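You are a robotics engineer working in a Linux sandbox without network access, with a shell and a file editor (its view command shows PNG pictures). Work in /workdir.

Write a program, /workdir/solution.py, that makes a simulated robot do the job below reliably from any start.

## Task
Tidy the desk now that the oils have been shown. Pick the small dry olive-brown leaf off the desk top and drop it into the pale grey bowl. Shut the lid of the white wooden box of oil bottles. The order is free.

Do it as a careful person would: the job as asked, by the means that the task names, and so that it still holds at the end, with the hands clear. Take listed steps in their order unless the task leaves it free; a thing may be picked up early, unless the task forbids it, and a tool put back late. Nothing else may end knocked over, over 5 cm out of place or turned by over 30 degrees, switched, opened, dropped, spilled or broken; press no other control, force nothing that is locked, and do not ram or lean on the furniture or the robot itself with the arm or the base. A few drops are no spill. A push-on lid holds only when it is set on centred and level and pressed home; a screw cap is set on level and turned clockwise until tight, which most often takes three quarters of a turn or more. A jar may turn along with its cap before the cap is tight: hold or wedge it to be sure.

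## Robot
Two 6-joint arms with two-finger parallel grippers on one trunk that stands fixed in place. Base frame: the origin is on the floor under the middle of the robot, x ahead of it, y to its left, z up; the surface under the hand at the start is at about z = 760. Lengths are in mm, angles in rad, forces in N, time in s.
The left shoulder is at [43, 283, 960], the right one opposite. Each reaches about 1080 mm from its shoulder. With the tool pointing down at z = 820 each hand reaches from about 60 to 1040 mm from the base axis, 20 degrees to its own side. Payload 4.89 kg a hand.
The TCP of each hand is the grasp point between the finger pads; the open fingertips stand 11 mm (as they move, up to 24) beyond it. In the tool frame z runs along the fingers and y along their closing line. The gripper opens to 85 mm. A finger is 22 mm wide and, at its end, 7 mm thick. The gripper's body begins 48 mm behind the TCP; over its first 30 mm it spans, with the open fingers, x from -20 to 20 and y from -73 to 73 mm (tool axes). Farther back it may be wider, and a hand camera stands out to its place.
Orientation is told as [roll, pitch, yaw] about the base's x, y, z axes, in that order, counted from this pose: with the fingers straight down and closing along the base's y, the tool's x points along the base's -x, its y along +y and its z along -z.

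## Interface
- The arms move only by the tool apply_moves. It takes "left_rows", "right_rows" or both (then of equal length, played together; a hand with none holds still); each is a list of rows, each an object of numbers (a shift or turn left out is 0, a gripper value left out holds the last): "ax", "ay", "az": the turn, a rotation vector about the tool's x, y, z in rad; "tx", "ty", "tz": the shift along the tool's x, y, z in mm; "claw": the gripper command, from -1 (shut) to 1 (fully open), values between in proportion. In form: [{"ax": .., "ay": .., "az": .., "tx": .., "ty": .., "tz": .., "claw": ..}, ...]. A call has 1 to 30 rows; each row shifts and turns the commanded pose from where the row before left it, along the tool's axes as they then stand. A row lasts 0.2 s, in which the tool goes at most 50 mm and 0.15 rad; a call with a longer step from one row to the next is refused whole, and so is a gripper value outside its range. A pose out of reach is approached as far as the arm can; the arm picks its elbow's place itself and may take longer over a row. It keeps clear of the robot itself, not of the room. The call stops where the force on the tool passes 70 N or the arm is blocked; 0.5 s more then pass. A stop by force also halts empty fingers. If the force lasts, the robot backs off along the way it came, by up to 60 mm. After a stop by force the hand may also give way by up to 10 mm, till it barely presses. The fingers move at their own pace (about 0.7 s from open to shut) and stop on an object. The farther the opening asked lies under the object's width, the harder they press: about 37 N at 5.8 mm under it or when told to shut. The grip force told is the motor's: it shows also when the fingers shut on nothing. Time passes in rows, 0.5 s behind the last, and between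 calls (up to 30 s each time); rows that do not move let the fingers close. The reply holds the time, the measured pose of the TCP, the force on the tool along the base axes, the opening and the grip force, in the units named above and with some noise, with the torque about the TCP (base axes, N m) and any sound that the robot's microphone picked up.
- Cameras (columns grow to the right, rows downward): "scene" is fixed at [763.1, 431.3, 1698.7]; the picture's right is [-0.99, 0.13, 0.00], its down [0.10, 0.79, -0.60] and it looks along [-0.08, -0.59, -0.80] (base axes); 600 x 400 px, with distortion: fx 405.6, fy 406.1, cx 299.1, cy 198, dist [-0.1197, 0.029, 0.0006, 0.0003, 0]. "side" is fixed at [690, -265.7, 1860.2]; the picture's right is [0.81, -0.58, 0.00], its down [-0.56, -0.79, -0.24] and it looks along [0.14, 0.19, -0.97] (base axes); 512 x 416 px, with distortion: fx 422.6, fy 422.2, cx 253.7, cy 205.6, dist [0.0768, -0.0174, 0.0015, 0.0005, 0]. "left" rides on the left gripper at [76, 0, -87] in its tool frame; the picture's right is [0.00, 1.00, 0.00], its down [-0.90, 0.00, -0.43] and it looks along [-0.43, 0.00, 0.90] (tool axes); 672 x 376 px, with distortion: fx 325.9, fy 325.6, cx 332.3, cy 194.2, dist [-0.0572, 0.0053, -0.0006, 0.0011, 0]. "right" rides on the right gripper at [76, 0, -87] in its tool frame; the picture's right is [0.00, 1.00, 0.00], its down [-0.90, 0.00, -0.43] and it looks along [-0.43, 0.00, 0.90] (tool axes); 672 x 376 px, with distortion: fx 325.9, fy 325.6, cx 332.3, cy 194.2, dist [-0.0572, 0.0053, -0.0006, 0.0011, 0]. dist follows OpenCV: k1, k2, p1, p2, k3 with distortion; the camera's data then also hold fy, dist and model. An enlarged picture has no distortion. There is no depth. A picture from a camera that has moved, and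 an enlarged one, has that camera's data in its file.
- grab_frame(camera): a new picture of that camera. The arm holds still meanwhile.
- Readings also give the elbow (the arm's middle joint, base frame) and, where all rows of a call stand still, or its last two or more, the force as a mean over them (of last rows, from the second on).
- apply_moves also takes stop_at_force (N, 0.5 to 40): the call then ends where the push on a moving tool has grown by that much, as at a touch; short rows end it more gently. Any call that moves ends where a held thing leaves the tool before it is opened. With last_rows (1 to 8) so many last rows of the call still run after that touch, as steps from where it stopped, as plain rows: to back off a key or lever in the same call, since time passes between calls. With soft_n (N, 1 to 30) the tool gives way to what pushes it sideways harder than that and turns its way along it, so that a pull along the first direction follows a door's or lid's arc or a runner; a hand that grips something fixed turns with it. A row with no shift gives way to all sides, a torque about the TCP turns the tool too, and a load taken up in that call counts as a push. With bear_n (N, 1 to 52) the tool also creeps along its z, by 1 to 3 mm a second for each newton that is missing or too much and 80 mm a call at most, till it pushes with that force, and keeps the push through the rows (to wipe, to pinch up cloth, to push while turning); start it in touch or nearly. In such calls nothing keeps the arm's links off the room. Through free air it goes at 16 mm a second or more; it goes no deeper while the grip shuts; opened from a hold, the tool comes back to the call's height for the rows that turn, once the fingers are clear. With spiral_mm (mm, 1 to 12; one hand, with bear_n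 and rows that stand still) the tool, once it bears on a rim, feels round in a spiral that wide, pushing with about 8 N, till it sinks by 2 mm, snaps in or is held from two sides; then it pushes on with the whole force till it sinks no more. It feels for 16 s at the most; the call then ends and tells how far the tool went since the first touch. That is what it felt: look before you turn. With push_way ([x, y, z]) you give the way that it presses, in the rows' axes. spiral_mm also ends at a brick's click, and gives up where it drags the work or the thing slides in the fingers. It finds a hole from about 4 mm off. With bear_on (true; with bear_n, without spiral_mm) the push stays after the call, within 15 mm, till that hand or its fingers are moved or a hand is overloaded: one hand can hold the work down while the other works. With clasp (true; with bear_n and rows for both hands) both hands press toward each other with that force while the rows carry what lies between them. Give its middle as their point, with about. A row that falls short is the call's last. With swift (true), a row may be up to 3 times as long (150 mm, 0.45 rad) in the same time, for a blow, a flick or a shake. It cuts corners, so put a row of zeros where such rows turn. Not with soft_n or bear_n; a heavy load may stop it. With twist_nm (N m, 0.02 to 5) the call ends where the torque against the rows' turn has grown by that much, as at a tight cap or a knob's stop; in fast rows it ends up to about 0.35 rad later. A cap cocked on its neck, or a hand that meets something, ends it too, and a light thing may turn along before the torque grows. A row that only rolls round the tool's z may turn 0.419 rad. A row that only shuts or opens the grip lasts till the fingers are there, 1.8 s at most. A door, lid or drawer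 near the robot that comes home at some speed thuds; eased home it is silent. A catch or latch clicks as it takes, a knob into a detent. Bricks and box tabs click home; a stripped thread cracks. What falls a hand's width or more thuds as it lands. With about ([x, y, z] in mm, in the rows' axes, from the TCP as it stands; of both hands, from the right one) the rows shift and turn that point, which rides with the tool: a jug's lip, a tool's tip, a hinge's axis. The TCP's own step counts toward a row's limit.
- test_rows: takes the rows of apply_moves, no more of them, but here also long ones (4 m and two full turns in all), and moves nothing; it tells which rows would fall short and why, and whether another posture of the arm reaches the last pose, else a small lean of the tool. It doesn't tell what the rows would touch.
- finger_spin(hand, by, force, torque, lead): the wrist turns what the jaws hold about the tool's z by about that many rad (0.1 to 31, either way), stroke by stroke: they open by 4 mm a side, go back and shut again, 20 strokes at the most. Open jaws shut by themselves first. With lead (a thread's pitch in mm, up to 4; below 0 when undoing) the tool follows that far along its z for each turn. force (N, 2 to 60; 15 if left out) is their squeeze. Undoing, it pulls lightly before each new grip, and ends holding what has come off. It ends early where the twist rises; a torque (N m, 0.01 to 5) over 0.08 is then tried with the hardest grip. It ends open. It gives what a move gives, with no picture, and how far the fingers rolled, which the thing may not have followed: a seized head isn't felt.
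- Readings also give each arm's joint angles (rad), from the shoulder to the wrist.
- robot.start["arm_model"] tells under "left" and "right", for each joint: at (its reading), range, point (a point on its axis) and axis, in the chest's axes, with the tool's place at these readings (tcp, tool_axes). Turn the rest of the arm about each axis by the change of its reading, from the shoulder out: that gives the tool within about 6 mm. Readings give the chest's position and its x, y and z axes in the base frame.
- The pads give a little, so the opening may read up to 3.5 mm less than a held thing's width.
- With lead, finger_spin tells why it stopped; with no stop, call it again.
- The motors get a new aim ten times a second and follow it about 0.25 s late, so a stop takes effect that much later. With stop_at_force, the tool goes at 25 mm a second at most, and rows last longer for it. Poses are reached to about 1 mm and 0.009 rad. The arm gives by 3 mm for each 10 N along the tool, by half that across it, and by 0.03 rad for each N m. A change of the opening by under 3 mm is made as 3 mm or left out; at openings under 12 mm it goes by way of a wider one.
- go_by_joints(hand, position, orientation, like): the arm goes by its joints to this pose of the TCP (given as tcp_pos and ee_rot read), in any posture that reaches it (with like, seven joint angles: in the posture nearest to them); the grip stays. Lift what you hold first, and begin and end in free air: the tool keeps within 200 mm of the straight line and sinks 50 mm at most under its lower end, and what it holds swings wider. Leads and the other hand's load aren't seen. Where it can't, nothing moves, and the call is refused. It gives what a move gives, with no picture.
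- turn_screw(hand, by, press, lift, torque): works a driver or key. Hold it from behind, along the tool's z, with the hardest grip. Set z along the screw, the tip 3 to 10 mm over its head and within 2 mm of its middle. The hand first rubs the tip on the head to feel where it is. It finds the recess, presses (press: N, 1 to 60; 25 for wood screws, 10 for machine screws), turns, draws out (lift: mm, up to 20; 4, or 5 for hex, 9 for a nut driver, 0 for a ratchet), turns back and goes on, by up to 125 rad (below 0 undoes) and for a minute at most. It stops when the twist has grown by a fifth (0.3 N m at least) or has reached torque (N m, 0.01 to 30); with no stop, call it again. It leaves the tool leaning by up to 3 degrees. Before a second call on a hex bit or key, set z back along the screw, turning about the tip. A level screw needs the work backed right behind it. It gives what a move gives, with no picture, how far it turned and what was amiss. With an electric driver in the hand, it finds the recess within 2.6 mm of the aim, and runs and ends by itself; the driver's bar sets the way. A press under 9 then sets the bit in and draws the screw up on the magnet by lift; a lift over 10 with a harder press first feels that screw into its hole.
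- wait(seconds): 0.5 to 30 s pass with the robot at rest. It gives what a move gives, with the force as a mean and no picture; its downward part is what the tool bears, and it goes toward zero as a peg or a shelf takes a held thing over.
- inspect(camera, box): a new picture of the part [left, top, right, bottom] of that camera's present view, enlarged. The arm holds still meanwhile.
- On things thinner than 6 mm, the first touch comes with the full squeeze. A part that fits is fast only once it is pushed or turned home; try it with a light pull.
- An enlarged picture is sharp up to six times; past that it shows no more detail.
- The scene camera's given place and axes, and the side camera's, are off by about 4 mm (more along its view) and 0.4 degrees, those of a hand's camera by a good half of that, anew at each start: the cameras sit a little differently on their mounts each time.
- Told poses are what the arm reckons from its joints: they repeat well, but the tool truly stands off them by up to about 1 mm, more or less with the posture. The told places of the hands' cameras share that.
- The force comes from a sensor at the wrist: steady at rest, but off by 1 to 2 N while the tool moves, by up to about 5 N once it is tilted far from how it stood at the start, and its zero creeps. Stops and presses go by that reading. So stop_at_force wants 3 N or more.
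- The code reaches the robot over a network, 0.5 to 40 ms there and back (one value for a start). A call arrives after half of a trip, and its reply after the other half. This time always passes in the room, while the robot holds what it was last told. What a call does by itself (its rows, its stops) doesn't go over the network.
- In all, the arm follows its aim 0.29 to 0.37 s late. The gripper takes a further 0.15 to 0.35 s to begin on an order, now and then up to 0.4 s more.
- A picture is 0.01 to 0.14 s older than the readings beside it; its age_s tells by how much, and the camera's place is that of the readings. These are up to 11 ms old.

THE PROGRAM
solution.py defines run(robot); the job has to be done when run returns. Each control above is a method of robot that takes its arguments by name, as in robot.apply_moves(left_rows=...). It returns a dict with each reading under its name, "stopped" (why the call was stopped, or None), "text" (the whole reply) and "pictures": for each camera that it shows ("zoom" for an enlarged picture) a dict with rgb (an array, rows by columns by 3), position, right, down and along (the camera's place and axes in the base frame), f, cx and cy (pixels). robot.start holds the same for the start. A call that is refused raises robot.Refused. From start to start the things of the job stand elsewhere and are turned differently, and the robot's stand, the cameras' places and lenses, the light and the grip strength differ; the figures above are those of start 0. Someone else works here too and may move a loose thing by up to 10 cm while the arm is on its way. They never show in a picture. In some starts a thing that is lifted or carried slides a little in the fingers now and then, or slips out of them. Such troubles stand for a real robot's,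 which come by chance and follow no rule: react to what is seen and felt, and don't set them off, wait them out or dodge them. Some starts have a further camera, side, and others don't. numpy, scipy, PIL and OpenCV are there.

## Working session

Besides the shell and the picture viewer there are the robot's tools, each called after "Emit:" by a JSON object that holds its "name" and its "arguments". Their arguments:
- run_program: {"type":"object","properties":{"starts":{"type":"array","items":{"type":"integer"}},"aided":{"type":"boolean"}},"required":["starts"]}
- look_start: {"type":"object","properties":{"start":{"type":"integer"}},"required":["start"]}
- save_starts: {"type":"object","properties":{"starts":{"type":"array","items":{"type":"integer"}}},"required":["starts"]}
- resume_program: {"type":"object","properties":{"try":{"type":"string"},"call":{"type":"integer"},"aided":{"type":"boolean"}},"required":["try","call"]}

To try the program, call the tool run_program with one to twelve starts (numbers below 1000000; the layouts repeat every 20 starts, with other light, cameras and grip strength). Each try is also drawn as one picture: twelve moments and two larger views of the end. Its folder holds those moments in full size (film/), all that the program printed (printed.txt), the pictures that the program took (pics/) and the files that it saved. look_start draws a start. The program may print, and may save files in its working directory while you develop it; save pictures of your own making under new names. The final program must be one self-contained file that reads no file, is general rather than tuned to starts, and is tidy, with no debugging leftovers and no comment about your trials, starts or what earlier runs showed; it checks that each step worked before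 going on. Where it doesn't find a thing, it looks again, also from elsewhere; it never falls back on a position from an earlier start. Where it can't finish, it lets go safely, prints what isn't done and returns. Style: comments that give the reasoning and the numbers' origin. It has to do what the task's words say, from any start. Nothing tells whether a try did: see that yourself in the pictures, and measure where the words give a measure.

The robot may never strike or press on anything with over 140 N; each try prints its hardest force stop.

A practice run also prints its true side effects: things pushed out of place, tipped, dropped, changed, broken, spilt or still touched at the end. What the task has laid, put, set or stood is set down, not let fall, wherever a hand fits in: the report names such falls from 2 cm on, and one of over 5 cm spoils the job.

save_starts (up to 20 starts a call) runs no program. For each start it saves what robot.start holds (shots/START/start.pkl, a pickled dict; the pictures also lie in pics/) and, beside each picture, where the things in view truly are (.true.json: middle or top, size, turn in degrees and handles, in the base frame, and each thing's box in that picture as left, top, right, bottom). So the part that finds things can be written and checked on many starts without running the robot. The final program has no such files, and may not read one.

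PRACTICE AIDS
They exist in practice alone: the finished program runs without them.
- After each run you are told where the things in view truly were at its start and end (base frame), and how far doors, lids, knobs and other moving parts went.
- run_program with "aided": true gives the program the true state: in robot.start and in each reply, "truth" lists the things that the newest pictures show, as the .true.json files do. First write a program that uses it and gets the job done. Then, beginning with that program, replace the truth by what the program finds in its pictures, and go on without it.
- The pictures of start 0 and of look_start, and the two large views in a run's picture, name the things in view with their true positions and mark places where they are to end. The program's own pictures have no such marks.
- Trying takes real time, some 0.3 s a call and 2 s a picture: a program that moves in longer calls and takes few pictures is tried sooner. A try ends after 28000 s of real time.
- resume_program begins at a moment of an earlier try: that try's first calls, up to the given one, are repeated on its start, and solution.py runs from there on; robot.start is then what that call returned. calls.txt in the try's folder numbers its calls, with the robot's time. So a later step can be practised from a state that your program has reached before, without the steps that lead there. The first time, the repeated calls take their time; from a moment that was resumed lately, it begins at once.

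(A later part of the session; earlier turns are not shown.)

View /workdir/runs/030_start323/film.png

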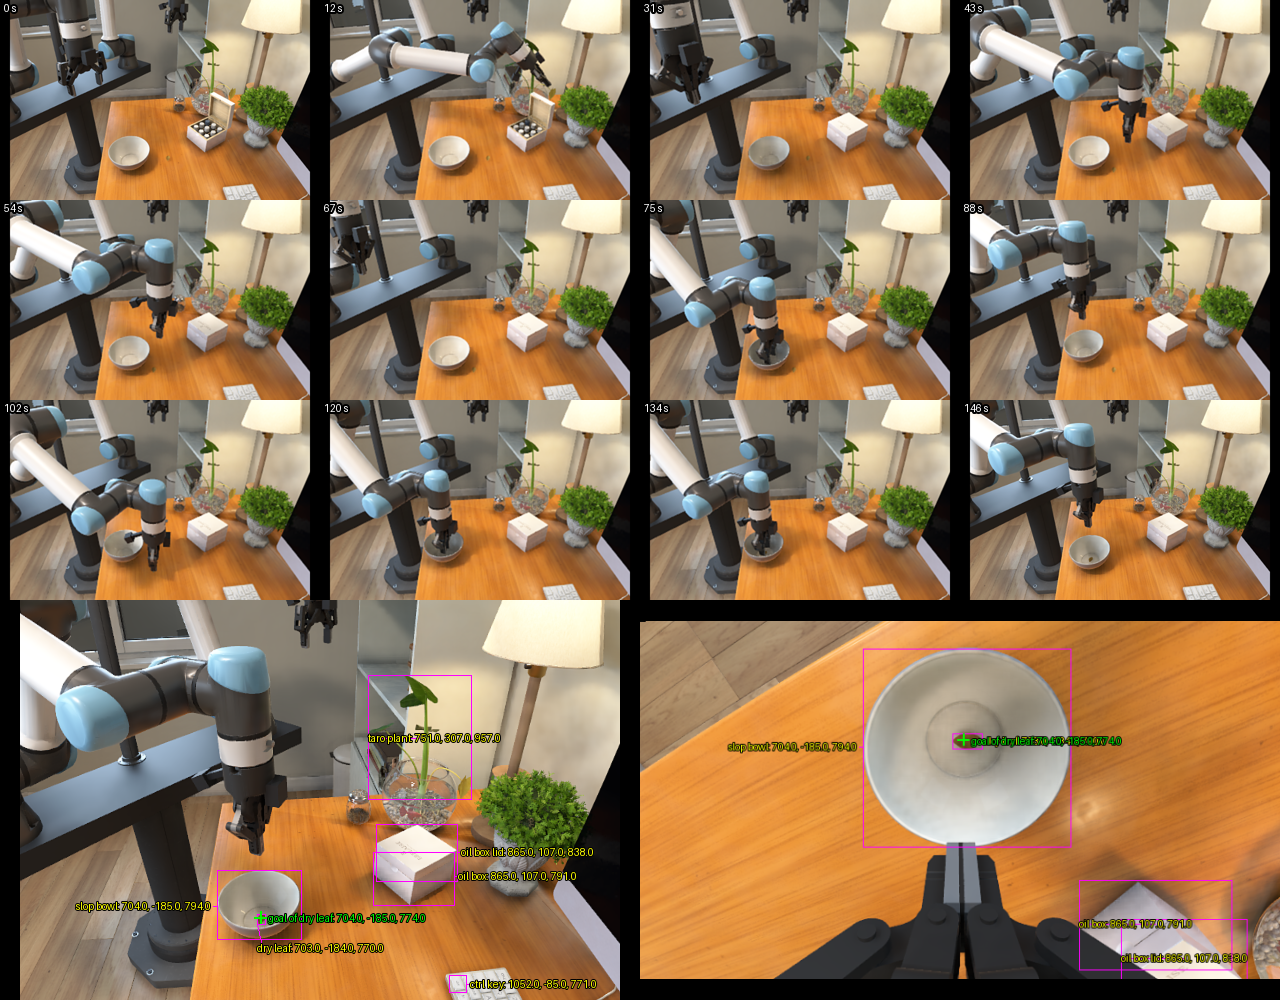

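View /workdir/runs/030_start321/film.png

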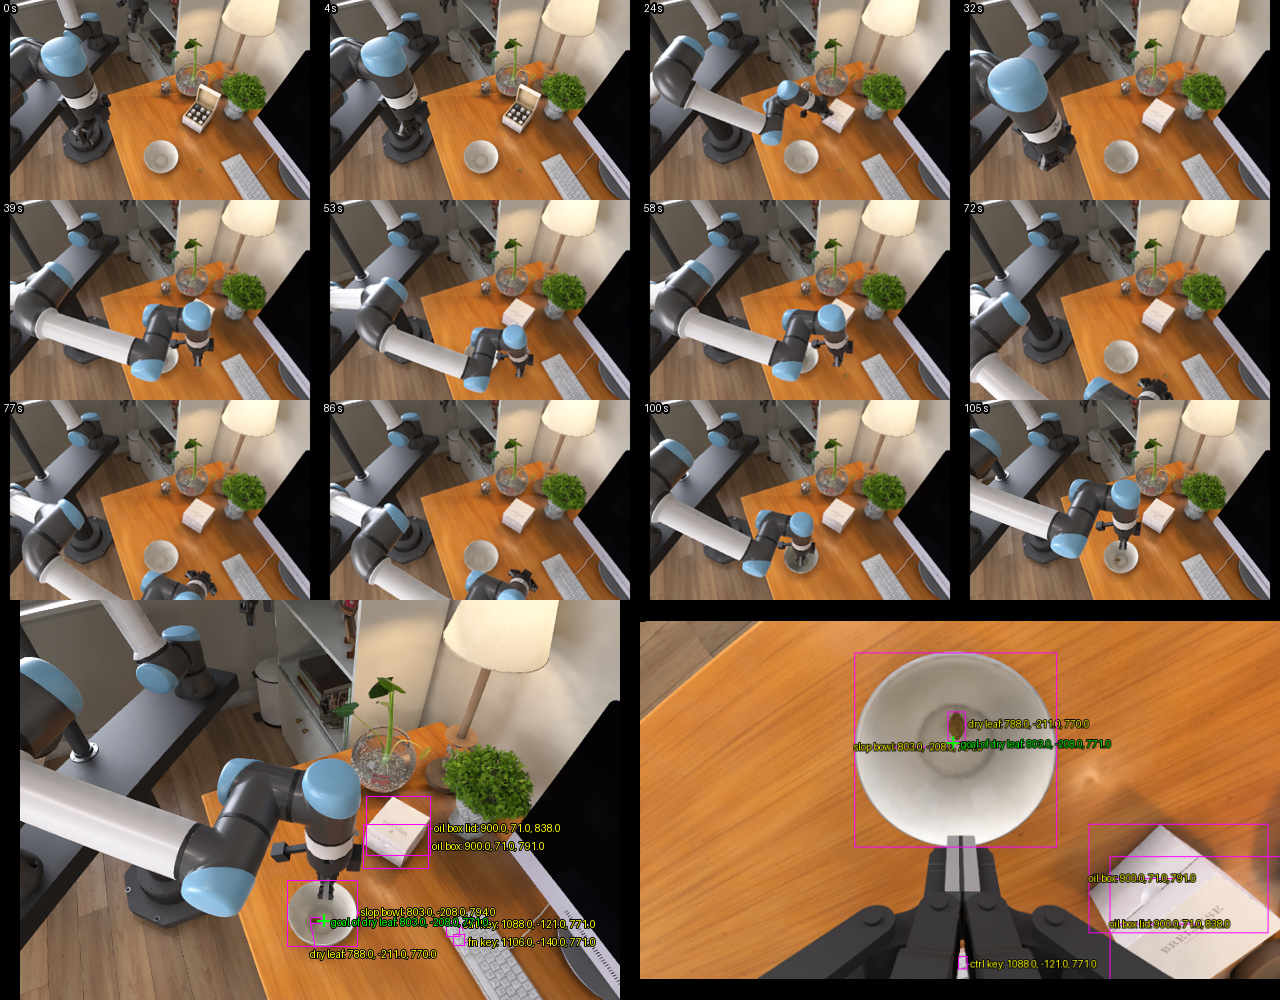

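```bash
cd /workdir && for d in $(ls -d runs/*_start3[0-2][0-9] | sort); do n=$(grep -c . $d/printed.txt); [ $n -gt 2 ] && { echo "== $d"; cut -c1-110 $d/printed.txt; }; done; true
```

```text
== runs/027_start301
tidy_leaf, attempt 1: the hand was stopped: stopped in row 7 (right hand): the held thing left the tool; the c
The lid is shut.
The leaf lies in the bowl.
== runs/027_start305
tidy_leaf, attempt 1: the hand was stopped: stopped in row 7 (right hand): the held thing left the tool; the c
tidy_leaf, attempt 2: the hand was stopped: stopped in row 12 (right hand): the held thing left the tool; the 
The lid is shut.
The leaf lies in the bowl.
== runs/027_start306
tidy_leaf, attempt 1: the leaf has been moved
tidy_leaf, attempt 2: the hand was stopped: stopped in row 5 (right hand): the held thing left the tool; the c
tidy_leaf, attempt 3: the hand was stopped: stopped in row 5 (right hand): the held thing left the tool; the c
tidy_leaf, attempt 4: the leaf is nowhere to be seen
The lid is shut.
NOT DONE: the leaf isn't in the bowl.
== runs/027_start307
tidy_leaf, attempt 1: the leaf has been moved
The lid is shut.
The leaf lies in the bowl.
== runs/027_start308
tidy_leaf, attempt 1: the leaf has been moved
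The lid is shut.
The leaf lies in the bowl.
== runs/027_start309
tidy_leaf, attempt 1: the hand was stopped: stopped in row 6 (right hand): the held thing left the tool; the c
The lid is shut.
The leaf lies in the bowl.
== runs/027_start310
tidy_leaf, attempt 1: the hand was stopped: stopped in row 4 (right hand): the held thing left the tool; the c
The lid is shut.
The leaf lies in the bowl.
== runs/028_start306
hand [ 687. -210.  891.] 29.0 12.0 0.0
time_s: 110.6
left_tcp_pos: [420.2, 329.9, 1169.4]
left_ee_rot: [0.0, 0.0, 0.0]
left_contact_force: [0.5, -0.1, -0.6]
left_wrist_torque: [0.0, 0.06, 0.0]
left_width: 85.3
left_gripper_force: 0.1
left_joint angles: [-0.124, -0.342, 0.0, 1.782, 1.44, 1.571, -0.124]
left_elbow: [-81.1, 396.0, 1360.0]
r
start [([1420.0, -955.0, 763.0], 180)]
right [([1420.0, -955.0, 763.0], 180)]
left [([1420.0, -955.0, 763.0], 180)]
scene [([1420.0, -955.0, 763.0], 180)]
side []
[ 560. -420. 1000.] []
[ 520. -400.  900.] []
[ 600. -520.  950.] []
[ 480. -300.  950.] []
[ 420. -500. 1000.] []
scene []
side []
== runs/029_start306
start [ 674. -250.  786.] w 24.1 g 25.1 [([680.0, -245.0, 762.0], 0)] 
eased [ 674. -250.  786.] w 24.1 g 16.8 [([680.0, -245.0, 762.0], 0)] 
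lifted [ 675. -249.  790.] w 24.1 g 17.1 [([681.0, -244.0, 766.0], 0)] 
risen [ 622. -297.  891.] w 24.1 g 25.2 [([628.0, -292.0, 867.0], 0)] 
carried [ 725. -163.  890.] w 24.1 g 25.8 [([718.0, -166.0, 864.0], 36)] 
waited [ 725. -163.  890.] w 24.1 g 25.0 [([718.0, -166.0, 864.0], 35)] 
== runs/030_start312
tidy_leaf, attempt 1: the leaf has been moved
The lid is shut.
The leaf lies in the bowl.
== runs/030_start316
tidy_leaf, attempt 1: the hand was stopped: stopped in row 6 (right hand): the held thing left the tool; the c
The lid is shut.
The leaf lies in the bowl.
== runs/030_start319
tidy_leaf, attempt 1: the hand was stopped: stopped in row 4 (right hand): the held thing left the tool; the c
The lid is shut.
The leaf lies in the bowl.
== runs/030_start320
tidy_leaf, attempt 1: the leaf is no longer in view
The lid is shut.
The leaf lies in the bowl.
== runs/030_start321
tidy_leaf, attempt 1: the hand was stopped: stopped in row 4 (right hand): the held thing left the tool; the c
The lid is shut.
The leaf lies in the bowl.
== runs/030_start323
tidy_leaf, attempt 1: the leaf has been moved
tidy_leaf, attempt 2: a grip had no room, which has now been made
The lid is shut.
The leaf lies in the bowl.
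```

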